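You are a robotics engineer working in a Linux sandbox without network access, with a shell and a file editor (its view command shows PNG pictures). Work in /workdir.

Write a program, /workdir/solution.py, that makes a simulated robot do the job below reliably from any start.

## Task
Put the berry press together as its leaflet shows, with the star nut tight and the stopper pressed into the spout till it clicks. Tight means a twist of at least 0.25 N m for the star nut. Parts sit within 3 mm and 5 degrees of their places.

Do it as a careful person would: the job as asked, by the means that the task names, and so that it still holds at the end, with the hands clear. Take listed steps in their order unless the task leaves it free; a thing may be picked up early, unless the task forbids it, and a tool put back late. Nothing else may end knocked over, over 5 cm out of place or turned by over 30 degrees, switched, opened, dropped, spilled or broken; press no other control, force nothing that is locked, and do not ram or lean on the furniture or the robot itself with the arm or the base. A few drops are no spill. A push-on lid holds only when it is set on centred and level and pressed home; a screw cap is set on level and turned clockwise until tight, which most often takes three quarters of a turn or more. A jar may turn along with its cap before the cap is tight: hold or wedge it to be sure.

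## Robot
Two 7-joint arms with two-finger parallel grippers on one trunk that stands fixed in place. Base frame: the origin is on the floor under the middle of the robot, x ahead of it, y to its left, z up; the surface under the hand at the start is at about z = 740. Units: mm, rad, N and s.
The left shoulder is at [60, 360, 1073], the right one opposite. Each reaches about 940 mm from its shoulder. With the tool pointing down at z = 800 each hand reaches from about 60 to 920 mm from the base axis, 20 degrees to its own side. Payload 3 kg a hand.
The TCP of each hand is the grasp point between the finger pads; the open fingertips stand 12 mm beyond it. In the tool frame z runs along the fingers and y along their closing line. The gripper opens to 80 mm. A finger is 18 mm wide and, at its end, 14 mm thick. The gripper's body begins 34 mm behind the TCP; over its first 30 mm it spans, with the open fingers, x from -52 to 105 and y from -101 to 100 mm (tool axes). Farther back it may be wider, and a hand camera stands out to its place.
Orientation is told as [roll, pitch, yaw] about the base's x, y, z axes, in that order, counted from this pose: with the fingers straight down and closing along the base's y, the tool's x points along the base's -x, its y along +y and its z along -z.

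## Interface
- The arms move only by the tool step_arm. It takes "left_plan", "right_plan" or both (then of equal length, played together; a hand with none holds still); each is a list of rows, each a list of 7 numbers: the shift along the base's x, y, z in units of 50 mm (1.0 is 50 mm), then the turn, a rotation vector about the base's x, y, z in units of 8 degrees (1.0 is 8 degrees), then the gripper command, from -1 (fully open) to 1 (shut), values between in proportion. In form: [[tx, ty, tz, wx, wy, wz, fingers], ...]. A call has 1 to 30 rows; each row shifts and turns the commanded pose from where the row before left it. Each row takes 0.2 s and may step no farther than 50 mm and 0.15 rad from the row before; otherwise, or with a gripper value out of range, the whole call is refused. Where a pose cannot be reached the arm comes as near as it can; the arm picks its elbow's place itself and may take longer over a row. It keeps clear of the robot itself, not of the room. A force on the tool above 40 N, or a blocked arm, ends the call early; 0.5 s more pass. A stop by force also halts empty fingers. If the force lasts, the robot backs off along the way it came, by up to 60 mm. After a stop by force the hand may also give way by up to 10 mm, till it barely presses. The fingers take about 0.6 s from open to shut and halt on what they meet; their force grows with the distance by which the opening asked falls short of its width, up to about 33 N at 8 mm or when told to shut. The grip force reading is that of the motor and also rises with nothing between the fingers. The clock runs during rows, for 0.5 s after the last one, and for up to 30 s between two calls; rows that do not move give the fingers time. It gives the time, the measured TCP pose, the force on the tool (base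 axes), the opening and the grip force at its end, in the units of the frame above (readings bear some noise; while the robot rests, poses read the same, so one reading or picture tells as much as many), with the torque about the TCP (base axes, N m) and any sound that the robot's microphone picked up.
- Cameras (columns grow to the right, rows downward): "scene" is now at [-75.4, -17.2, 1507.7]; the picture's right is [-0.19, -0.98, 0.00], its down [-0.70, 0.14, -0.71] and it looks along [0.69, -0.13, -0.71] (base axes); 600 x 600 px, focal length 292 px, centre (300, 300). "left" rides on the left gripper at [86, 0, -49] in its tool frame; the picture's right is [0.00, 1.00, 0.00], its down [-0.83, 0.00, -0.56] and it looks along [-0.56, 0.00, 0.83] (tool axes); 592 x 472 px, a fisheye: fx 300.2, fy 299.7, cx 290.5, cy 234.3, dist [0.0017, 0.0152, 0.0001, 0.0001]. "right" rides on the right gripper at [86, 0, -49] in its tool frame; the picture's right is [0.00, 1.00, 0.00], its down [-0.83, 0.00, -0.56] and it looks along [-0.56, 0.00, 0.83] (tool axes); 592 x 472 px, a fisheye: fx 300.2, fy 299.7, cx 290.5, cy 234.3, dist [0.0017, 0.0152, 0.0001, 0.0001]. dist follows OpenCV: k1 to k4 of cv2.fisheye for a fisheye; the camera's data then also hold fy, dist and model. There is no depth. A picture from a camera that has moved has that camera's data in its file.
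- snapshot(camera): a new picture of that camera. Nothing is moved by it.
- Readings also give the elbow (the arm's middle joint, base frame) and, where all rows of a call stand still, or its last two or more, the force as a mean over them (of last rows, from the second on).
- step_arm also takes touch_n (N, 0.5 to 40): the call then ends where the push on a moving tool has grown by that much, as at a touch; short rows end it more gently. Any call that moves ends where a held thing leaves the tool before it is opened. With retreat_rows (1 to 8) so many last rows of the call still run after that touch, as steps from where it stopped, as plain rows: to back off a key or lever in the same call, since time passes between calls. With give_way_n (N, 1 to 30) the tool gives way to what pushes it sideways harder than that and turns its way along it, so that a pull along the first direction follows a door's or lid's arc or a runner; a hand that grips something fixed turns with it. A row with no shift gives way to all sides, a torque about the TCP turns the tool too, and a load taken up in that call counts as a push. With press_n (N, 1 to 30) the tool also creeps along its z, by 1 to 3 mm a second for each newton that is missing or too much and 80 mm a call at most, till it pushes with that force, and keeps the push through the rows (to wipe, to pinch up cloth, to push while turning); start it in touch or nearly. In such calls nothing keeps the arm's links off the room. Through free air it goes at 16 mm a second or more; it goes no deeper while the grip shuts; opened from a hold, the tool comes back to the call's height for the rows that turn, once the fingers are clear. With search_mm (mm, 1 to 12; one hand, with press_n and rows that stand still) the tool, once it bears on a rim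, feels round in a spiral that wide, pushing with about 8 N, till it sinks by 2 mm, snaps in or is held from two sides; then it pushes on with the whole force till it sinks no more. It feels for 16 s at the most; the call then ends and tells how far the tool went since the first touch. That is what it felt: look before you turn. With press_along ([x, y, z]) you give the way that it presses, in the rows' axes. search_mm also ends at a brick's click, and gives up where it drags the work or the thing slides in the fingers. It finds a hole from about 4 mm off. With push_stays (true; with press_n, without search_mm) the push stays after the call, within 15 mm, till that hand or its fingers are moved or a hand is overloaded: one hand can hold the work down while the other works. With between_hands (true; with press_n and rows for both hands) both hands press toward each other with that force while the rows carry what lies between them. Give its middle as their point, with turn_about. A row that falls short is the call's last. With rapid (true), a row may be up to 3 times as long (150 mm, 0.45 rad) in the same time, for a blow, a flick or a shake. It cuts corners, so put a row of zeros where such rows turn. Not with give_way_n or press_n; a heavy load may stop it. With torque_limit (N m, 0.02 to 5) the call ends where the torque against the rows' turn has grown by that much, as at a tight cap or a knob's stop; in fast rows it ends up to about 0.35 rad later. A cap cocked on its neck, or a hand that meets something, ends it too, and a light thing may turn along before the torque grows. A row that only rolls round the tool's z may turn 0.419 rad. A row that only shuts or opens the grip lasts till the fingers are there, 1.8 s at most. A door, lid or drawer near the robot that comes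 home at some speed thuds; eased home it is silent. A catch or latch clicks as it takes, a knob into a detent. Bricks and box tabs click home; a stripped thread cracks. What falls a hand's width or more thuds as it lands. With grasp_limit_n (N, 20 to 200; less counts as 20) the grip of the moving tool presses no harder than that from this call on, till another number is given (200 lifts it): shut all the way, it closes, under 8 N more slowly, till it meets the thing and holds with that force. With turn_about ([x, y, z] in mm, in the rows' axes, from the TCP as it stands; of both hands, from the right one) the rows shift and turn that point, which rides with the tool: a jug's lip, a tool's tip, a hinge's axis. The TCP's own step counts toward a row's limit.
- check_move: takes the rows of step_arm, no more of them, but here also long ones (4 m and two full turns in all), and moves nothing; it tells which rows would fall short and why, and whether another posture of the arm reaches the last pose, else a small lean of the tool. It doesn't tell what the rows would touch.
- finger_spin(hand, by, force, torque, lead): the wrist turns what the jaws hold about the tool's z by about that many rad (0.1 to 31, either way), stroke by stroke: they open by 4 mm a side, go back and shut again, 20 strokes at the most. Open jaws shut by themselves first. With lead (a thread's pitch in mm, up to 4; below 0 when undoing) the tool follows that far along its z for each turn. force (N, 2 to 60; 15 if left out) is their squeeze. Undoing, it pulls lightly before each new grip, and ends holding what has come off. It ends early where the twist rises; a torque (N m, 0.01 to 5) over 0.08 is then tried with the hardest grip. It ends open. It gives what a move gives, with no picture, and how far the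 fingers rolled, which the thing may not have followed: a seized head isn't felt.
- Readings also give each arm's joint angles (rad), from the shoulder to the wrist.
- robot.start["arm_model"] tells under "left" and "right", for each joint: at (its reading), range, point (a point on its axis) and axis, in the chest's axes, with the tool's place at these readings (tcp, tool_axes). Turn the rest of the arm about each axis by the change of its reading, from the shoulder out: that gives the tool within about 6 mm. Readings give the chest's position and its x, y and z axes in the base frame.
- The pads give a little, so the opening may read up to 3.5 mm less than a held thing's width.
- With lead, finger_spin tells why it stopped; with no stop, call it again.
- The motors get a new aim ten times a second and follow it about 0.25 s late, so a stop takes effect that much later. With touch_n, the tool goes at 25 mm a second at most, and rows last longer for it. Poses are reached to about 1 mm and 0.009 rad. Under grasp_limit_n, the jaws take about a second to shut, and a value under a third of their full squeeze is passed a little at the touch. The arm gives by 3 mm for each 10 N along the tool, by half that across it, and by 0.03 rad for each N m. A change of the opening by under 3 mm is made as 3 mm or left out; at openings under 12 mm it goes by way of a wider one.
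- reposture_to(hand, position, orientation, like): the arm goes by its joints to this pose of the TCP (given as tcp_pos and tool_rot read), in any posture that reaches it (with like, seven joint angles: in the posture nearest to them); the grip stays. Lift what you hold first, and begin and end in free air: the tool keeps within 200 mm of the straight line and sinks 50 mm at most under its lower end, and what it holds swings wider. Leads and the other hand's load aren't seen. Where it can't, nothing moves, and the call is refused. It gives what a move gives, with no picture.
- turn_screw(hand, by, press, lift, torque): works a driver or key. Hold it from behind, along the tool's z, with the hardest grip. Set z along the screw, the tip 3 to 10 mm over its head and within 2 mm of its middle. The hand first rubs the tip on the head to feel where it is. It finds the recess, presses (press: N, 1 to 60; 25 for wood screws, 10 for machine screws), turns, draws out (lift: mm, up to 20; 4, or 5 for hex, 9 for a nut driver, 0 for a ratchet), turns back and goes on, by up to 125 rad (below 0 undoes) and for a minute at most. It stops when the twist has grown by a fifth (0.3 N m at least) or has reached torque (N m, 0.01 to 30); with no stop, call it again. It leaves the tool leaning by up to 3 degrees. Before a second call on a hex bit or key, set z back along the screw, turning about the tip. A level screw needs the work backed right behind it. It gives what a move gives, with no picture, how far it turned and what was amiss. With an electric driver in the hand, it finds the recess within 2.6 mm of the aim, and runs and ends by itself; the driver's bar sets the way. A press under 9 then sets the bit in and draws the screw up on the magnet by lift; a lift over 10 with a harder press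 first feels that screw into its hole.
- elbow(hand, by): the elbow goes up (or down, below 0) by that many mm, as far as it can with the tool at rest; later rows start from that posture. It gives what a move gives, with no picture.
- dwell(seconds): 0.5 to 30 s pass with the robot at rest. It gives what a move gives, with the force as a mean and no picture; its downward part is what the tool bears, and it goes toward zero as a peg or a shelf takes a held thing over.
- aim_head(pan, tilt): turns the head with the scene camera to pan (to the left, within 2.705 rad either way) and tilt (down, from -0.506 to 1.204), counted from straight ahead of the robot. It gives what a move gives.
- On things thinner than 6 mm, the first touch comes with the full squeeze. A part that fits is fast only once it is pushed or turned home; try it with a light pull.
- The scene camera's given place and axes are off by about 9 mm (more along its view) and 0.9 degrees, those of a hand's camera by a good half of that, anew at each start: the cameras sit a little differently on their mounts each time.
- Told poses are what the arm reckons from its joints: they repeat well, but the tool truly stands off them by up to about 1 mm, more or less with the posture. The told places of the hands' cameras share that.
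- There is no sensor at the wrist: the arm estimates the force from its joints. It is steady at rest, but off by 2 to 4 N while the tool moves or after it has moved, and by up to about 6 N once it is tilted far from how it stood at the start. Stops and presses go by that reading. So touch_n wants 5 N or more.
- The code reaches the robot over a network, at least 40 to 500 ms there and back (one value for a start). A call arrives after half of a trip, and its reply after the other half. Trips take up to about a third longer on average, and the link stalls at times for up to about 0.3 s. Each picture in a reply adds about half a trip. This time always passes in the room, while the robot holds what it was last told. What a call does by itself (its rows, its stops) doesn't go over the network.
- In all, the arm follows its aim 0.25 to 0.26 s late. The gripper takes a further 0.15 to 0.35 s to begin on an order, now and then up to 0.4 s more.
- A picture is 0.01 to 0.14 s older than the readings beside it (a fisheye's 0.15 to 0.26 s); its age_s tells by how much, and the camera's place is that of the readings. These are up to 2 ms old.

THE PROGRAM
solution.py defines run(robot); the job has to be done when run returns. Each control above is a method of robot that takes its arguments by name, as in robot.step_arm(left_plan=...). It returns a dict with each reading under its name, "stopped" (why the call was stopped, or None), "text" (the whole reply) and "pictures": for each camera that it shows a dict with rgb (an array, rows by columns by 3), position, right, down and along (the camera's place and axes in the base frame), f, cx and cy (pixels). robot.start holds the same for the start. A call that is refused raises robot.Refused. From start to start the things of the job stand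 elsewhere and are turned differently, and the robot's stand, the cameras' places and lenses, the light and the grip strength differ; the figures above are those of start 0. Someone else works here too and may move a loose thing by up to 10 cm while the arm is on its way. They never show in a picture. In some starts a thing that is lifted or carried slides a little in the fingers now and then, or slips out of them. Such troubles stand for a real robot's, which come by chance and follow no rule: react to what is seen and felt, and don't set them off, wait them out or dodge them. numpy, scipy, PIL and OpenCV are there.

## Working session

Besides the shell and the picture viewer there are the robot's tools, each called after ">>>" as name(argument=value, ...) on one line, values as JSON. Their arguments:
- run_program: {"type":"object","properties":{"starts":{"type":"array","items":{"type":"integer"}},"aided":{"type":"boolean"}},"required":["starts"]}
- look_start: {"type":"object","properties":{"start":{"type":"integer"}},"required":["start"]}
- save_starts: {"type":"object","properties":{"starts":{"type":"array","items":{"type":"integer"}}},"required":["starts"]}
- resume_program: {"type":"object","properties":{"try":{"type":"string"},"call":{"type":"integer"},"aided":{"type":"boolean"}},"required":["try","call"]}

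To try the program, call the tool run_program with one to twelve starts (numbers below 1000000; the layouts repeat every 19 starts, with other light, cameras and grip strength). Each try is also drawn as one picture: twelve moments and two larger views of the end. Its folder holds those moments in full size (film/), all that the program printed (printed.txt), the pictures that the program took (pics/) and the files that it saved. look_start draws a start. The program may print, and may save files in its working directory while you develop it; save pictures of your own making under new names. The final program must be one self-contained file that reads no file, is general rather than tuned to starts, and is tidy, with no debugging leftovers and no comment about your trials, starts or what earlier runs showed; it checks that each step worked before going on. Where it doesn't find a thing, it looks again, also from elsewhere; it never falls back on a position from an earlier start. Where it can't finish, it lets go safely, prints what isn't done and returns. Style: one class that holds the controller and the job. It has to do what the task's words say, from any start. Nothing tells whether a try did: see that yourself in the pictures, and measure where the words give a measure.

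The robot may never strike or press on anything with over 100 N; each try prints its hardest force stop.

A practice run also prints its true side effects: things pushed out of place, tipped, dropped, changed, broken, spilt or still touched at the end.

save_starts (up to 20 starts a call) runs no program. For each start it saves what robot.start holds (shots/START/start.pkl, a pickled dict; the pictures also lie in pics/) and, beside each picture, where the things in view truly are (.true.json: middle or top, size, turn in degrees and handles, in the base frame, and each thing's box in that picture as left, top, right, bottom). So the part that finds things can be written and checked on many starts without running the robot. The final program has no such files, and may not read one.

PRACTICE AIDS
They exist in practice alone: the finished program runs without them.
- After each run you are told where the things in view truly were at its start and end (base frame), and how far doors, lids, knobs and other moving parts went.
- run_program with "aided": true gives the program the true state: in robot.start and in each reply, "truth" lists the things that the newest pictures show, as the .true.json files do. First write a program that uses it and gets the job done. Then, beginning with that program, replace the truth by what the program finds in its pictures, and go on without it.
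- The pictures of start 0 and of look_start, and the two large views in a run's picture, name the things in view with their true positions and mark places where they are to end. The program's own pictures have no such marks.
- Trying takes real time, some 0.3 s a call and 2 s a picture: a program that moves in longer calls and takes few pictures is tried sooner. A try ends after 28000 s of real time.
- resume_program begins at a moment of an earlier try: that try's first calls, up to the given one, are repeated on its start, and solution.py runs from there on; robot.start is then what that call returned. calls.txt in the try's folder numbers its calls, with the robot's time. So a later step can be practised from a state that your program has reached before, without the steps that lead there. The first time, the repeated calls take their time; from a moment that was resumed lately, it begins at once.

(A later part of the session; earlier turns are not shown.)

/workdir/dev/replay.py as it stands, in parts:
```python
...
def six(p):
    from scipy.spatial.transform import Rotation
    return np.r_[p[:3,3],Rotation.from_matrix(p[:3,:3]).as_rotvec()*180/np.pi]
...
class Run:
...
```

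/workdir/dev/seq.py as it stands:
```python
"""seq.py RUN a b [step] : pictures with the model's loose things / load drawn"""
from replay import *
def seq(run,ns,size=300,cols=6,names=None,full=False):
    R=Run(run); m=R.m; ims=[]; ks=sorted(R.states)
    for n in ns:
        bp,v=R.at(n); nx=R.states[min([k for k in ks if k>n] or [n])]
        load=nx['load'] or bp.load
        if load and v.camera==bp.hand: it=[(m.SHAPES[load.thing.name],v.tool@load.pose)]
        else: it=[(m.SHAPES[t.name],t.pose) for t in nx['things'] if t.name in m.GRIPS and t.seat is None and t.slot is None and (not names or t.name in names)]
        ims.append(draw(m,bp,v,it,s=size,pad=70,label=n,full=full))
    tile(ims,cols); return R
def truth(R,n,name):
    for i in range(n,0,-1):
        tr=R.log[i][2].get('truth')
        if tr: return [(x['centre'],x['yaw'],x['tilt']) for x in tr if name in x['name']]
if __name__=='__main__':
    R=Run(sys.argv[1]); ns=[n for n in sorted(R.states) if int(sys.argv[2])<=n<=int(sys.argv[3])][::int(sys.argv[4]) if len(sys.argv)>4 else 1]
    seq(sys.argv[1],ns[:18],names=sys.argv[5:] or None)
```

```bash
cd /workdir/dev; cut -c1-110 ../runs/032_start11/printed.txt | head -14; python3 - <<'E'
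from seq import *
R=Run('032_start11'); m=R.m
b=[i for i,x in enumerate(R.log) if 'blocked' in str(x[2].get('stopped'))]; print(b)
n=b[0]
for t in R.trace:
    if n-40<t[0]<n+3 and t[1] in('>look_over','>put_down','<plan_grip','>travel','>straighten','>park','>search_table','>enter'):
        print(t[0],t[1],(t[2]['hand'],six(t[2]['tool']@m.TOOL_DOWN),t[2]['direct']) if t[1]=='<plan_grip' and t[2] else '',end='; ')
print()
for i in range(n-14,n+4):
    nm,k,r=R.log[i]
    if nm in('step_arm','reposture_to'): print(i,nm,list(k)[0],np.array(r['left_tcp_pos']),np.array(r['left_tool_rot'])*57.3,np.array(r['left_joint angles']),np.array(r['left_elbow']),np.array(r['left_contact_force']),(r['stopped'] or '')[:70])
print(six(R.states[max(R.states)]['bench']))
E
```

```text
Trouble: test drop of the disc at [ 476. -236.  816.].
Trouble: test drop of the stave at [557.   3. 809.].
Trouble: the left arm did not get to its aim: stopped in row 8 (left hand): the arm was blocked (forearm on so
Trouble: the left arm did not get to its aim: stopped in row 2 (left hand): the arm was blocked (forearm on so
Trouble: the left arm did not get to its aim: stopped in row 28 (left hand): the arm was blocked (forearm on s
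the left arm did not get to its aim: stopped in row 2 (left hand): the arm was blocked (forearm on something o
Trouble: the left arm did not get to its aim: stopped in row 11 (left hand): the arm was blocked; the commande
Trouble: the left arm did not get to its aim: stopped in row 7 (left hand): the arm was blocked; the commanded
the left arm did not get to its aim: stopped in row 2 (left hand): the arm was blocked; the commanded pose is 
Trouble: the left arm did not get to its aim: stopped in row 5 (left hand): the arm was blocked (forearm on so
the left arm did not get to its aim: stopped in row 2 (left hand): the arm was blocked (forearm on something o
Trouble: the left arm did not get to its aim: stopped in row 6 (left hand): the arm was blocked; the commanded
the left arm did not get to its aim: stopped in row 3 (left hand): the arm was blocked; the commanded pose is 
Trouble: the left arm did not get to its aim: stopped in row 26 (left hand): the arm was blocked; the commande
[224, 225, 227, 228, 289, 292, 293, 317, 374, 377, 378, 412, 415, 416, 418, 473, 476, 477, 501, 565, 568]
185 >travel ; 185 >straighten ; 188 >park ; 189 >travel ; 189 >straighten ; 192 >park ; 193 >travel ; 193 >straighten ; 196 >park ; 197 >travel ; 197 >straighten ; 200 >park ; 201 >travel ; 201 >straighten ; 204 >park ; 205 <plan_grip ('left', array([648.66,  57.93, 756.99,  -1.37,  29.57,  -1.88]), False); 205 >travel ; 205 >straighten ; 213 >put_down ; 213 >park ; 214 >travel ; 214 >straighten ; 222 >park ; 223 <plan_grip ('left', array([579.42, 369.89, 756.25,  -0.29,  40.  ,   0.37]), False); 223 >travel ; 223 >straighten ; 225 >look_over ; 225 >park ; 225 >park ; 226 >travel ; 226 >straighten ; 
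210 step_arm left_plan [647.7  58.6 756.3] [-2.01 29.8  -2.23] [0.29 1.11 0.2  1.13 0.04 1.39 0.37] [ 360.8  254.2 1142.2] [ 1.2 -1.1  2.2] 
211 step_arm left_plan [647.8  58.7 756.5] [-2.01 29.8  -2.06] [0.29 1.11 0.2  1.13 0.04 1.39 0.37] [ 360.8  254.2 1142.2] [ 1.2 -1.   2.2] 
215 step_arm left_plan [512.9 370.9 931.4] [   0.52   30.08 -179.52] [-0.11 -0.06 -0.08  2.81 -0.69 -0.15 -2.62] [ 120.8  373.8 1392.7] [-0.8  0.9 -0.9] 
216 step_arm left_plan [512.7 371.3 779.6] [   0.29   28.88 -179.75] [-0.04  0.51  0.    2.72 -0.04 -0.59 -3.15] [ 287.1  370.1 1307.9] [-0.7  1.  -0.9] 
219 step_arm left_plan [513.7 370.7 768.3] [  -0.46   28.08 -179.64] [-0.03  0.55  0.01  2.69  0.01 -0.59 -3.16] [ 294.8  366.2 1300. ] [-0.8  1.1  0. ] 
220 step_arm left_plan [514.5 371.6 760.5] [  -0.4    27.62 -179.64] [-0.03  0.57  0.    2.68 -0.   -0.59 -3.16] [ 301.   366.1 1294. ] [-0.6  0.2  0.1] 
221 step_arm left_plan [514.5 370.7 758.7] [  -0.4    27.5  -179.64] [-0.02  0.58  0.    2.68 -0.   -0.59 -3.16] [ 302.   365.9 1292.9] [-0.6  0.5  0.4] 
222 step_arm left_plan [494.  370.4 793.4] [  -0.4    28.71 -179.64] [-0.02  0.45  0.    2.79  0.   -0.59 -3.16] [ 270.   364.9 1322.9] [ 0.5  1.1 -2.2] 
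224 step_arm left_plan [497.4 345.7 998.1] [  1.2   28.82 179.81] [ 0.55 -0.41 -0.67  2.81 -0.81  0.22 -2.54] [  30.   438.1 1389.1] [-0.1 -0.4 -0.3] stopped in row 8 (left hand): the arm was blocked (forearm on somethin
225 step_arm left_plan [ 497.7  345.6 1017.3] [  1.09  28.82 179.81] [ 0.56 -0.48 -0.66  2.8  -0.78  0.3  -2.57] [  13.2  449.  1383.9] [ 0.7  1.1 -0.8] stopped in row 2 (left hand): the arm was blocked (forearm on somethin
227 step_arm left_plan [ 497.7  343.9 1020.1] [  1.09  28.82 179.81] [ 0.5  -0.47 -0.59  2.8  -0.7   0.29 -2.62] [  11.   438.9 1385.9] [0.3 0.  0.1] stopped in row 2 (left hand): the arm was blocked (forearm on somethin
[ 560.13 -110.06  740.      0.      0.     -0.14]
```

```bash
cd /workdir && ls && wc -l parts/*.py
```

```text
bak
dev
parts
pics
runs
shots
solution.py
start0
view
  193 parts/1_geometry.py
  175 parts/2_models.py
  185 parts/3_motion.py
  237 parts/4_vision.py
  185 parts/5_survey.py
  248 parts/6_handling.py
  162 parts/7_job.py
 1385 total
```

```bash
cd /workdir && cat parts/1_geometry.py parts/2_models.py
```

```text
"""Puts the berry press together in the order of its leaflet.

Things are modelled as boxes and tubes. The same solids give the outlines that are fitted to the
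pictures, tell what hides what, and keep the hands clear. Poses are 4 x 4 matrices in mm and rad.
"""
from functools import cache, partial
from itertools import product
from types import SimpleNamespace

import cv2
import numpy as np
from scipy.spatial.transform import Rotation

DEG = np.pi / 180
UP = np.array([0.0, 0.0, 1.0])
TABLE = 740.0
HANDS = ("left", "right")
TRIES = 8
ROUNDS = 80
inv = np.linalg.inv
norm = np.linalg.norm


def frame(at=(0, 0, 0), turn=(0, 0, 0)):
    """A pose from a position and a rotation vector."""
    pose = np.eye(4)
    pose[:3, :3] = Rotation.from_rotvec(turn).as_matrix()
    pose[:3, 3] = at
    return pose


def upright(x=0.0, y=0.0, z=0.0, yaw=0.0):
    return frame((x, y, z), (0, 0, yaw))


def carry(pose, points):
    return np.asarray(points) @ pose[:3, :3].T + pose[:3, 3]


def turn_of(pose):
    return Rotation.from_matrix(pose[:3, :3]).as_rotvec()


def yaw_of(pose):
    """The part of a pose's turn that is about the vertical."""
    return np.arctan2(pose[1, 0] - pose[0, 1], pose[0, 0] + pose[1, 1])


def tilt_of(pose):
    return np.arccos(np.clip(pose[2, 2], -1, 1))


def raised(pose, by):
    return frame(by * UP) @ pose


def backed(tool, by):
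    return tool @ frame(-by * UP)


def at_least(pose, z):
    return raised(pose, max(0.0, z - pose[2, 3]))


def apart(one, other):
    return norm(one[:3, 3] - other[:3, 3])


def wrap(angle, period=2 * np.pi):
    return (angle + period / 2) % period - period / 2


def grid(xs, ys, z):
    x, y = np.meshgrid(xs, ys, indexing="ij")
    return np.stack([x, y, np.full(x.shape, z)], -1).astype(float)


def lattice(step, x=0, y=0, z=0):
    """Shifts in even steps, up to x, y and z either way."""
    axes = [step * np.arange(-(span // step), span // step + 1) for span in (x, y, z)]
    return np.stack(np.meshgrid(*axes, indexing="ij"), -1).reshape(-1, 3)


def box(x, y, z, pose=np.eye(4)):
    """A box from its extents along the axes of a pose."""
    span = np.array([x, y, z], float)
    return SimpleNamespace(pose=pose @ frame(span.mean(1)), half=np.ptp(span, axis=1) / 2, bore=None, lobes=0)


def tube(radius, bore, z, x=0.0, y=0.0, lobes=0.0):
    """An upright tube; lobes is the height of six waves round its outside."""
    half = np.array([radius, radius, (z[1] - z[0]) / 2], float)
    return SimpleNamespace(pose=frame((x, y, np.mean(z))), half=half, bore=bore, lobes=lobes)


def placed(pose, solids):
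    return [SimpleNamespace(**{**vars(solid), "pose": pose @ solid.pose}) for solid in solids]


def clearance(solids, points, limit=150.0):
    """The distance of each point from the nearest solid, negative inside and limit at most."""
    nearest = np.full(points.shape[:-1], limit)
    low, high = points.reshape(-1, 3).min(0, initial=1e4), points.reshape(-1, 3).max(0, initial=-1e4)
    for solid in solids:
        middle = solid.pose[:3, 3]
        if norm(middle - np.clip(middle, low, high)) > norm(solid.half) + limit:
            continue
        gap = np.abs((points - middle) @ solid.pose[:3, :3])
        if solid.bore is not None:
            radius = np.hypot(gap[..., 0], gap[..., 1])
            gap[..., 0] = np.maximum(radius - solid.lobes, solid.half[0] + (solid.bore or -1e3) - radius)
            gap[..., 1] = -1e3
        gap -= solid.half
        nearest = np.minimum(nearest, norm(np.maximum(gap, 0), axis=-1) + np.minimum(gap.max(-1), 0))
    return nearest


def hidden(solids, eye, points, margin=-0.2):
    """Tells which points lie behind a solid, grown by a margin, as seen from the eye."""
    covered = np.zeros(len(points), bool)
    for solid in solids:
        back = inv(solid.pose)
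        start = carry(back, eye)
        ray = carry(back, points) - start + 1e-9
        half = solid.half + margin
        near, far = np.sort([(-half - start) / ray, (half - start) / ray], axis=0)
        enter, leave = np.maximum(near.max(1), 0), np.minimum(far.min(1), 1)
        if solid.bore is not None:
            square = (ray[:, :2] ** 2).sum(1)
            middle = -ray[:, :2] @ start[:2] / square
            miss = start[:2] @ start[:2] - middle ** 2 * square
            outer, inner = (np.sqrt(np.maximum(radius ** 2 - miss, 0) / square)
                            for radius in (half[0] - solid.lobes, solid.bore and solid.bore - margin))
            enter, leave = np.maximum(enter, middle - outer), np.minimum(leave, middle + outer)
            leave[(enter >= middle - inner) & (leave <= middle + inner)] = -1
        covered |= leave > enter
    return covered


def line(start, end, spacing, shade=0):
    """Edge marks along a line: rows of point, direction and shade (1 where the right is brighter)."""
    start, way = np.array(start, float), np.subtract(end, start)
    count = max(2, round(norm(way) / spacing))
    points = start + way * (np.arange(count)[:, None] + 0.8) / (count + 0.6)
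    return np.c_[points, np.tile([*way / norm(way), shade], (count, 1))]


def ring(radius, z, spacing, shade=0, x=0.0, lobes=0.0):
    """Edge marks round a level circle, counter-clockwise."""
    angle = np.linspace(0, 2 * np.pi, max(12, round(2 * np.pi * radius / spacing)), endpoint=False)
    circle = (radius + lobes * np.cos(6 * angle)) * np.exp(1j * angle)
    way = np.roll(circle, -1) - np.roll(circle, 1)
    way /= abs(way)
    ones = np.ones_like(angle)
    return np.c_[x + circle.real, circle.imag, z * ones, way.real, way.imag, 0 * ones, shade * ones]


def carry_marks(pose, marks):
    return np.c_[carry(pose, marks[:, :3]), marks[:, 3:6] @ pose[:3, :3].T, marks[:, 6]]


def outline(solids, eye, spacing):
    """Edge marks on the edges and silhouettes of solids, hidden ones included."""
    found = []
    for solid in solids:
        half, marks = solid.half, []
        if solid.bore is None:
            for axis in np.flatnonzero(half > 1.5):
                for corner in ([1, 1, 1], [1, 1, -1], [1, -1, 1], [1, -1, -1]):
                    end = np.roll(corner, axis) * half
                    marks.append(line(end - 2 * half[axis] * np.eye(3)[axis], end, spacing))
        else:
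            for z in (-half[2], half[2]):
                marks.append(ring(half[0], z, spacing, lobes=solid.lobes))
                if solid.bore:
                    marks.append(ring(solid.bore, z, spacing))
            x, y, _ = carry(inv(solid.pose), eye)
            if np.hypot(x, y) > half[0] and not solid.lobes:
                for side in (-1, 1):
                    rim = half[0] * np.exp(1j * (np.arctan2(y, x) + side * np.arccos(half[0] / np.hypot(x, y))))
                    marks.append(line((rim.real, rim.imag, -half[2]), (rim.real, rim.imag, half[2]), spacing))
        found.append(carry_marks(solid.pose, np.concatenate(marks)))
    return np.concatenate(found)


def sample(image, pixels):
    """Interpolates an image at any array of pixel positions."""
    flat = pixels.reshape(-1, 2).astype(np.float32)
    rows = np.pad(flat, ((0, 1000 - len(flat) % 1000), (0, 0))).reshape(-1, 1000, 2)
    values = cv2.remap(image, rows, None, cv2.INTER_LINEAR)
    return values.reshape(-1, *image.shape[2:])[:len(flat)].reshape(pixels.shape[:-1] + image.shape[2:])


# Each thing stands on z = 0 of its own frame. Seats are in the frame of the base, whose spout points along -x.
SPOUT = -114.0
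SPINDLE_TOP = 183.7
BLOCK_TOP = 14.6
SOCKETS = [upright(yaw=k * 30 * DEG) @ upright(60, 0, 22) for k in range(12)]
SEATS = {
    "base": [upright()], "disc": [upright(z=40)], "stave": SOCKETS, "hoop": [upright(z=106)],
    "plunger": [upright(z=61)], "spacer": [upright(z=113), upright(z=135)], "washer": [upright(z=157)],
    "nut": [upright(z=162)], "stopper": [upright(SPOUT, 0, 25)],
}
SLOTS = [upright(x, y, 6) for x in (-42, 0, 42) for y in (-60, -20, 20, 60)]
SHAPES = {
    "base": [tube(5.73, 0, (40, SPINDLE_TOP)), tube(99.75, 93.6, (0, 36)), tube(72, 0, (0, 39)),
             tube(14.8, 7.55, (0, 36), x=SPOUT), box((-14, 14), (-126, 126), (0, 14))],
    "disc": [tube(49.9, 6.4, (0, 5.1)), tube(13, 6.4, (5.1, 21.1))],
    "stave": [box((-6, 6), (-10.9, 10.9), (1, 99.7))],
    "hoop": [tube(72.9, 56.9, (16.1, 19.1)), tube(72.9, 69, (0, 16.1))],
    "plunger": [tube(48.6, 6.4, (0, 12.5)), tube(16.9, 6.4, (12.5, 52.3))],
    "spacer": [tube(22.9, 8.4, (0, 22)), tube(18, 6.4, (2, 20))],
    "washer": [tube(17.9, 7.3, (0, 5.2))],
    "nut": [tube(24, 6.1, (11.7, 25.8), lobes=2), tube(12, 6.1, (0, 11.7))],
    "stopper": [tube(10.7, 0, (11.3, 26)), tube(6.7, 0, (1.3, 11.3))],
    "rack": [box((-66.5, 66.5), (-84, 84), (0, 26.2))],
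    "block": [box((-25, 25), (-29.7, 29.7), (0, 5.5)), box((-25, 25), (-11, 11), (5.5, BLOCK_TOP))],
    "leaflet": [box((0, 3), (-209, 209), (0, 297), frame(turn=(0, 28 * DEG, 0))), box((0, 200), (-209, 209), (0, 3))],
    "pumpkin": [tube(90, 0, (0, 110)), tube(25, 0, (110, 165))],
}
# Mean and spread of log brightness, log red / green and log blue / green, against the table top.
COLOURS = {
    "base": ((-0.85, -0.33, -0.03), (0.5, 0.14, 0.15)),
    "disc": ((-0.2, -0.05, 0.12), (0.6, 0.06, 0.06)),
    "stave": ((-0.35, 0.19, -0.26), (0.4, 0.07, 0.09)),
    "hoop": ((-0.2, -0.03, 0.11), (0.5, 0.05, 0.05)),
    "plunger": ((-0.22, 0.11, -0.08), (0.3, 0.045, 0.08)),
    "spacer": ((-0.93, 0.2, -0.11), (0.3, 0.09, 0.12)),
    "washer": ((-0.3, 0.18, -0.85), (0.7, 0.14, 0.3)),
    "nut": ((-0.7, 0.95, 0.05), (0.6, 0.35, 0.25)),
    "pumpkin": ((-0.7, 0.7, -0.5), (0.5, 0.2, 0.25)),
    "stopper": ((-1.5, -0.04, 0.14), (0.45, 0.12, 0.16)),
}
LOOKALIKES = {"disc": ["hoop"], "hoop": ["disc"], "plunger": ["rack", "block"]}
REVERSIBLE = ("stave", "spacer", "washer")
# The lean in degrees from which a part no longer settles upright when it is let go.
TOPPLING = {"stave": 5, "stopper": 5, "nut": 25}
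# The point held, the TCP's distance behind it, the width there, and the tool's pitches for fitting, best first.
LEANING = (0, 10, 20, -10, -20, -30, -40)
GRIPS = {
    "disc": ((0, 0, 13), 9, 26, LEANING), "stave": ((-1, 0, 93), 9, 22, (0,)),
    "hoop": ((0, -65, 20), 3.5, 16, (-50,)), "plunger": ((0, 0, 43), 9, 34, LEANING),
    "spacer": ((0, 0, 11), 9, 46, LEANING), "washer": ((0, 0, 2.6), 7, 36, LEANING),
    "nut": ((0, 0, 18.7), 3.3, 52, (0,)), "stopper": ((0, 0, 18.4), 6.6, 22, (20, -70)),
}
STEEPEST = 53 * DEG
# The table, the walls behind it and to its left, in the frame of the base that is bolted to it.
ROOM = [box((-250, 445), (-1500, 635), (-40, 0)), box((465, 600), (-1500, 1500), (0, 900)),
        box((-900, 600), (690, 800), (0, 900))]
SHOULDERS = {"left": np.array([60, 360, 1073]), "right": np.array([60, -360, 1073])}
SIDES = {"left": 1, "right": -1}
CAMERA = np.array([[0, -0.8267, -0.5627, 86], [1, 0, 0, 0], [0, -0.5627, 0.8267, -49], [0, 0, 0, 1]])
TOOL_DOWN = np.diag([-1.0, 1.0, -1.0, 1.0])
# Palm, plug, camera, its bracket and the wrist in the tool frame.
HAND = [box((-20, 20), (-102, 102), (-62, -34)), box((-32, 32), (-102, 102), (-100, -62)),
        box((-52, -20), (-15, 15), (-75, -45)), box((-22, 22), (-21, 21), (-25, 0), CAMERA),
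        box((20, 90), (-20, 20), (-100, -75)), tube(55, 0, (-270, -100))]


def base_marks():
    """The sharp edges on top of the base: sockets, collar, rim and spout."""
    corners = [(-6.6, -11.55, 17.5), (6.6, -11.55, 17.5), (6.6, 11.55, 17.5), (-6.6, 11.55, 17.5)]
    socket = [line(corners[k - 1], corners[k], 4.5, 1) for k in range(4)]
    socket.append(line((11.5, -17, 18.3), (11.5, 17, 18.3), 6, -1))
    marks = [carry_marks(pose, np.concatenate(socket)) for pose in SOCKETS]
    marks += [ring(99.75, 36, 5), ring(93.6, 36, 5, 1), ring(14.8, 36, 4, x=SPOUT), ring(7.55, 36, 3, 1, x=SPOUT)]
    return np.concatenate(marks)


def middle_of(name, pose):
    """A thing's frame, moved half way up it."""
    ends = [solid.pose[2, 3] + side * solid.half[2] for solid in SHAPES[name] for side in (1, -1)]
    return pose @ upright(z=(min(ends) + max(ends)) / 2)


def reverse(name, pose):
    """The same pose of a reversible part, told from its other end."""
    middle = middle_of(name, np.eye(4))
    return pose @ middle @ frame(turn=(np.pi, 0, 0)) @ inv(middle)


def is_at(name, pose, seat):
    return apart(middle_of(name, pose), middle_of(name, seat)) < 3.5 and tilt_of(pose) < 5 * DEG


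def all_round(pose, step=15):
    return [pose @ upright(yaw=yaw * DEG) for yaw in range(0, 360, step)]


@cache
def grips(name):
    """Ways to hold a part, in its frame. A direct one serves to fit it; any other, to stand it up."""
    point, back, width, pitches = GRIPS[name]
    stave, found = name == "stave", []
    for yaw in range(0, 360, 90 if stave else 15):
        for pitch in range(-180, 180, 10):
            for down in (0, 15, 30, 43) if stave else (0,):
                pose = upright(yaw=yaw * DEG) @ backed(tool_at(point - down * UP, 0, pitch * DEG), back)
                thin = stave and yaw % 180 > 0
                direct = pitch in pitches and not (thin or down)
                lean = max(0, -50 - pitch, pitch - (50 if stave else 20))
                found.append(SimpleNamespace(pose=pose, width=12 if thin else width, direct=direct,
                                             cost=abs(pitch - pitches[0]) * 0.7 if direct else 2 * lean + down / 3))
    return found


def fingers(opening):
    """Both fingers in the tool frame: each a pad and a shank that slants outward."""
    one = [box((-9, 9), (0, 14), (-9, 12)), box((-10, 10), (-7, 7), (-34, 0), frame((0, 9, -7), (30 * DEG, 0, 0)))]
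    return [solid for yaw in (0, np.pi) for solid in placed(upright(yaw=yaw) @ upright(y=opening / 2), one)]


def gripper(opening):
    return fingers(opening) + HAND


def skin(solids, spacing=12):
    """Points along the edges of solids."""
    return outline(solids, 1e3 * UP, spacing)[:, :3] if solids else np.zeros((0, 3))


def tool_at(at, yaw=0.0, pitch=0.0):
    """A tool pose with the fingers down; a pitch points them forward, away from the camera."""
    return upright(*at, yaw) @ frame(turn=(0, -pitch, 0)) @ TOOL_DOWN


def winding(hand, tool):
    """The tool's yaw as the wrist has to wind for it, and the last joint's angle. The arms are mirrored."""
    x, y, _ = carry(tool, -210 * UP) - SHOULDERS[hand]
    twist = wrap(SIDES[hand] * (yaw_of(tool @ TOOL_DOWN) - np.arctan2(y, x)) + 45 * DEG) - 45 * DEG
    return SIDES[hand] * twist + np.arctan2(y, x), twist


def wrist(hand, tool):
    """The wrist's distance from the shoulder, and the tool's bend below the forearm with the elbow up."""
    way = carry(tool, -210 * UP) - SHOULDERS[hand]
    across = way - way @ tool[:3, 2] * tool[:3, 2]
    way -= 88 * across / norm(across)
    span, out = norm(way), norm(way[:2])
    forearm = np.arctan2(way[2], out) - np.arccos(min(1, (span ** 2 + 47600) / (786 * span))) - 12 * DEG
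    return span, forearm - np.arctan2(tool[2, 2], tool[:2, 2] @ way[:2] / out)


def in_reach(hand, tool):
    crossing = norm((carry(tool, -210 * UP) - SHOULDERS[HANDS[hand == "left"]])[:2]) < 300
    return 240 < wrist(hand, tool)[0] < 717 and -3.58 < winding(hand, tool)[1] < 2.0 and not crossing


def strain(hand, tool):
    """How awkward a pose is: the arm stretched, the wrist wound up or so straight that it may turn over."""
    span, bend = wrist(hand, tool)
    return max(0, span - 690) / 4 + abs(winding(hand, tool)[1]) + 10 * max(0, 0.25 - bend)


def between(hand, start, end, stride):
    """Poses along a straight line, stride mm apart at most, with the wrist turning the way its range allows."""
    ends = []
    for tool in (start, end):
        yaw = winding(hand, tool)[0]
        ends.append(np.r_[tool[:3, 3], yaw, turn_of(upright(yaw=-yaw) @ tool @ TOOL_DOWN)])
    way = ends[1] - ends[0]
    count = int(np.ceil(max(1, norm(way[:3]), 285 * (abs(way[3]) + norm(way[4:]))) / stride))
    return [upright(*value[:4]) @ frame(turn=value[4:]) @ TOOL_DOWN for value in np.linspace(*ends, count + 1)[1:]]


BASE_MARKS = base_marks()
```

```bash
cd /workdir && cat parts/3_motion.py
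```

```text
class BerryPress:
    """The controller and the job. A step that goes wrong raises RuntimeError and is tried again."""

    def __init__(self, robot):
        self.robot = robot
        self.state = robot.start
        self.troubles = (RuntimeError, ValueError, robot.Refused)
        self.sounds = []
        self.aim = {hand: self.tool(hand) for hand in HANDS}
        self.opening = dict.fromkeys(HANDS, 80.0)
        self.mount = {camera: np.eye(4) for camera in (*HANDS, "scene")}
        self.light = {camera: np.full(3, 150.0) for camera in self.mount}
        self.bench = upright(550, 0, TABLE)
        self.base = {}
        self.things = []
        self.hand = "left"
        self.load = None
        self.doubt = 0
        self.dice = np.random.default_rng(0)

    # ------------------------------------------------------------------ moving

    def tool(self, hand):
        turn = Rotation.from_euler("xyz", self.state[hand + "_tool_rot"]).as_rotvec()
        return frame(self.state[hand + "_tcp_pos"], turn) @ TOOL_DOWN

    def width(self, hand):
        return self.state[hand + "_gripper_width"]

    def send(self, control, **arguments):
        self.state = getattr(self.robot, control)(**arguments)
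        self.sounds += [text for text in self.state["text"].splitlines() if text.startswith("heard")]

    def follow(self, hand, measured, share=1.0):
        """Draws the record of the commanded pose toward a measured one."""
        change = inv(self.aim[hand]) @ measured
        self.aim[hand] = self.aim[hand] @ frame(share * change[:3, 3], share * turn_of(change))

    def rows(self, hand, poses):
        steps = zip([self.aim[hand], *poses], poses)
        return [[float(value) for value in (*(end - start)[:3, 3] / 50, *turn_of(end @ inv(start)) / (8 * DEG),
                                            1 - self.opening[hand] / 40)] for start, end in steps]

    def play(self, hand, poses, **options):
        """Sends the tool through poses, a row each. Tells whether it got through without a stop."""
        for first in range(0, len(poses), 30):
            batch = poses[first:first + 30]
            self.send("step_arm", **{hand + "_plan": self.rows(hand, batch)}, **options)
            cut_short = self.state["stopped"] or "out of reach" in self.state["text"]
            self.aim[hand] = self.tool(hand) if cut_short else batch[-1]
            self.check_load()
            if cut_short:
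                return False
        return True

    def check_load(self):
        if self.load and (self.width(self.hand) < self.load.width - 6 or "left the tool" in str(self.state["stopped"])):
            raise RuntimeError(f"the {self.let_go().name} slipped out of the fingers")

    def let_go(self):
        """Notes that the held thing is on its own, and has to be seen before its place counts as known."""
        load, self.load = self.load, None
        load.thing.pose, load.thing.lost = self.aim[self.hand] @ load.pose, True
        return load.thing

    def path(self, hand, corners, stride=40):
        corners = [self.aim[hand], *corners]
        return [pose for start, end in zip(corners, corners[1:]) if not np.allclose(start, end)
                for pose in between(hand, start, end, stride)]

    def move(self, hand, *corners, stride=40):
        """Goes through free air along straight lines."""
        self.play(hand, self.path(hand, corners, stride) + [corners[-1]])
        if self.state["stopped"] or apart(self.aim[hand], corners[-1]) > 6:
            raise RuntimeError(f"the {hand} arm did not get to its aim: {self.state['stopped'] or 'out of reach'}")

    def feel(self, hand, goal, speed, touch):
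        """Goes to a pose at speed mm/s. Tells whether it got there without a push of touch newtons."""
        return self.play(hand, self.path(hand, [goal], speed / 5), touch_n=touch)

    def grip(self, hand, opening):
        self.opening[hand] = opening
        self.play(hand, [self.aim[hand]])

    def reaches(self, hand, goal):
        """Tells whether the arm can come down to a pose from where it is."""
        if not (in_reach(hand, goal) and in_reach(hand, raised(goal, 50))):
            return False
        self.use(hand)
        poses = self.path(hand, [raised(self.aim[hand], 50), raised(goal, 100), goal], 110)
        return "short" not in self.robot.check_move(**{hand + "_plan": self.rows(hand, poses)})["text"]

    def obstacles(self, *but):
        """The solids of all things whose place is known, but for those named and the one held."""
        but = [*but, self.load and self.load.thing]
        things = [thing for thing in self.things if not thing.lost and not any(thing is other for other in but)]
        return [solid for thing in things for solid in self.solids(thing)]

    def solids(self, thing):
        return placed(thing.pose if thing.seat is None else self.bench @ thing.seat, SHAPES[thing.name])

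    def moving(self, hand):
        """The solids that ride with a tool."""
        held = placed(self.load.pose, SHAPES[self.load.thing.name]) if self.load and hand == self.hand else []
        return gripper(max(self.opening[hand], self.width(hand))) + held

    def gauge(self, moving, *but):
        """A function that tells how far solids that ride with the tool stay from everything at a tool pose."""
        fixed = self.obstacles(*but) + placed(self.bench, ROOM)
        points, corners = skin(moving, 9), skin(self.obstacles(*but), 9)

        def room(tool):
            near = corners[norm(corners - tool[:3, 3], axis=1) < 220]
            return min(clearance(fixed, carry(tool, points), 30).min(),
                       clearance(moving, carry(inv(tool), near), 30).min(initial=30))

        return room

    def rest(self, hand):
        return tool_at((540, self.bench[1, 3] + 420 * SIDES[hand], 1130))

    def straighten(self, hand):
        """Takes a plain posture again where the wrist has turned over or the elbow has wandered toward the wall."""
        joints, high = self.state[hand + "_joint angles"], at_least(self.aim[hand], 1100 if self.load else 1040)
        if abs(joints[4]) > 2:
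            side = np.cross(high[:3, 3] - SHOULDERS[hand], UP)
            high[:3, :3] = frame(turn=side / norm(side) * (wrist(hand, high)[1] + 0.2))[:3, :3] @ high[:3, :3]
        elif abs(joints[2]) < 0.6 or self.load or not in_reach(hand, high):
            return
        self.move(hand, high)
        self.send("reposture_to", hand=hand, position=self.rest(hand)[:3, 3].tolist(), orientation=[0, 0, 0],
                  like=[0, 0, 0, 2, 0, 1.2, 0])
        self.aim[hand] = self.tool(hand)

    def travel(self, hand, goal):
        """Goes to a pose over whatever stands between, no higher than need be but clear above loose parts."""
        self.straighten(hand)
        room, points, heights = self.gauge(self.moving(hand)), skin(self.moving(hand)), []
        poses = [self.aim[hand], *between(hand, self.aim[hand], goal, 13)]
        for pose in poses:
            pose = raised(pose, max(0, TABLE + 60 - carry(pose, points)[:, 2].min()))
            while (room(pose) < 14 or wrist(hand, pose)[1] < 0.12) and pose[2, 3] < 1150:
                pose = raised(pose, 10)
            heights.append(pose[2, 3])
        heights = np.minimum(np.maximum.accumulate(heights), np.maximum.accumulate(heights[::-1])[::-1])
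        corners = [at_least(poses[k], heights[max(k - 4, 0):k + 5].max()) for k in (*range(0, len(poses), 3), len(poses) - 1)]
        self.move(hand, *corners, goal)

    def park(self, hand):
        if apart(self.aim[hand], self.rest(hand)) > 20:
            self.travel(hand, self.rest(hand))

    def use(self, hand):
        """Gets the other hand out of the way, and takes the base to stand where this one has seen it."""
        self.park(HANDS[hand == "left"])
        self.hand, self.bench = hand, self.base.get(hand, self.bench)

    def whim(self):
        """Chance that varies the choices, the more so the more tries have failed."""
        return self.doubt * self.dice.normal()

    def view_of(self, hand, point, distance, yaw=0.0, pitch=0.0):
        """A picture with this point in its middle."""
        turn = tool_at((0, 0, 0), yaw + self.whim() * DEG, pitch)
        self.use(hand)
        self.travel(hand, frame(point - carry(turn @ CAMERA, distance * UP)) @ turn)
        return self.look(hand)

    def views_round(self, point):
        """Pictures of a place from above and from all sides that a hand can get to."""
        hand = min(HANDS, key=lambda hand: norm(point - SHOULDERS[hand]))
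        self.use(hand)
        self.opening[hand] = 80
        room, views = self.gauge(gripper(80)), []
        for side in (-110, 110j, 110, -110j, 0):
            eye = (point[0] + side.real, point[1] + side.imag, TABLE + 300)
            for yaw, pitch in ((0, -25), (50, -25), (-50, -25), (0, 0), (120, -25), (-120, -25)):
                turn = tool_at((0, 0, 0), yaw * DEG, pitch * DEG)
                tool = frame(eye - (turn @ CAMERA)[:3, 3]) @ turn
                if room(tool) > 14 and self.reaches(hand, tool):
                    self.travel(hand, tool)
                    views.append(self.look(hand))
                    break
        return views
```

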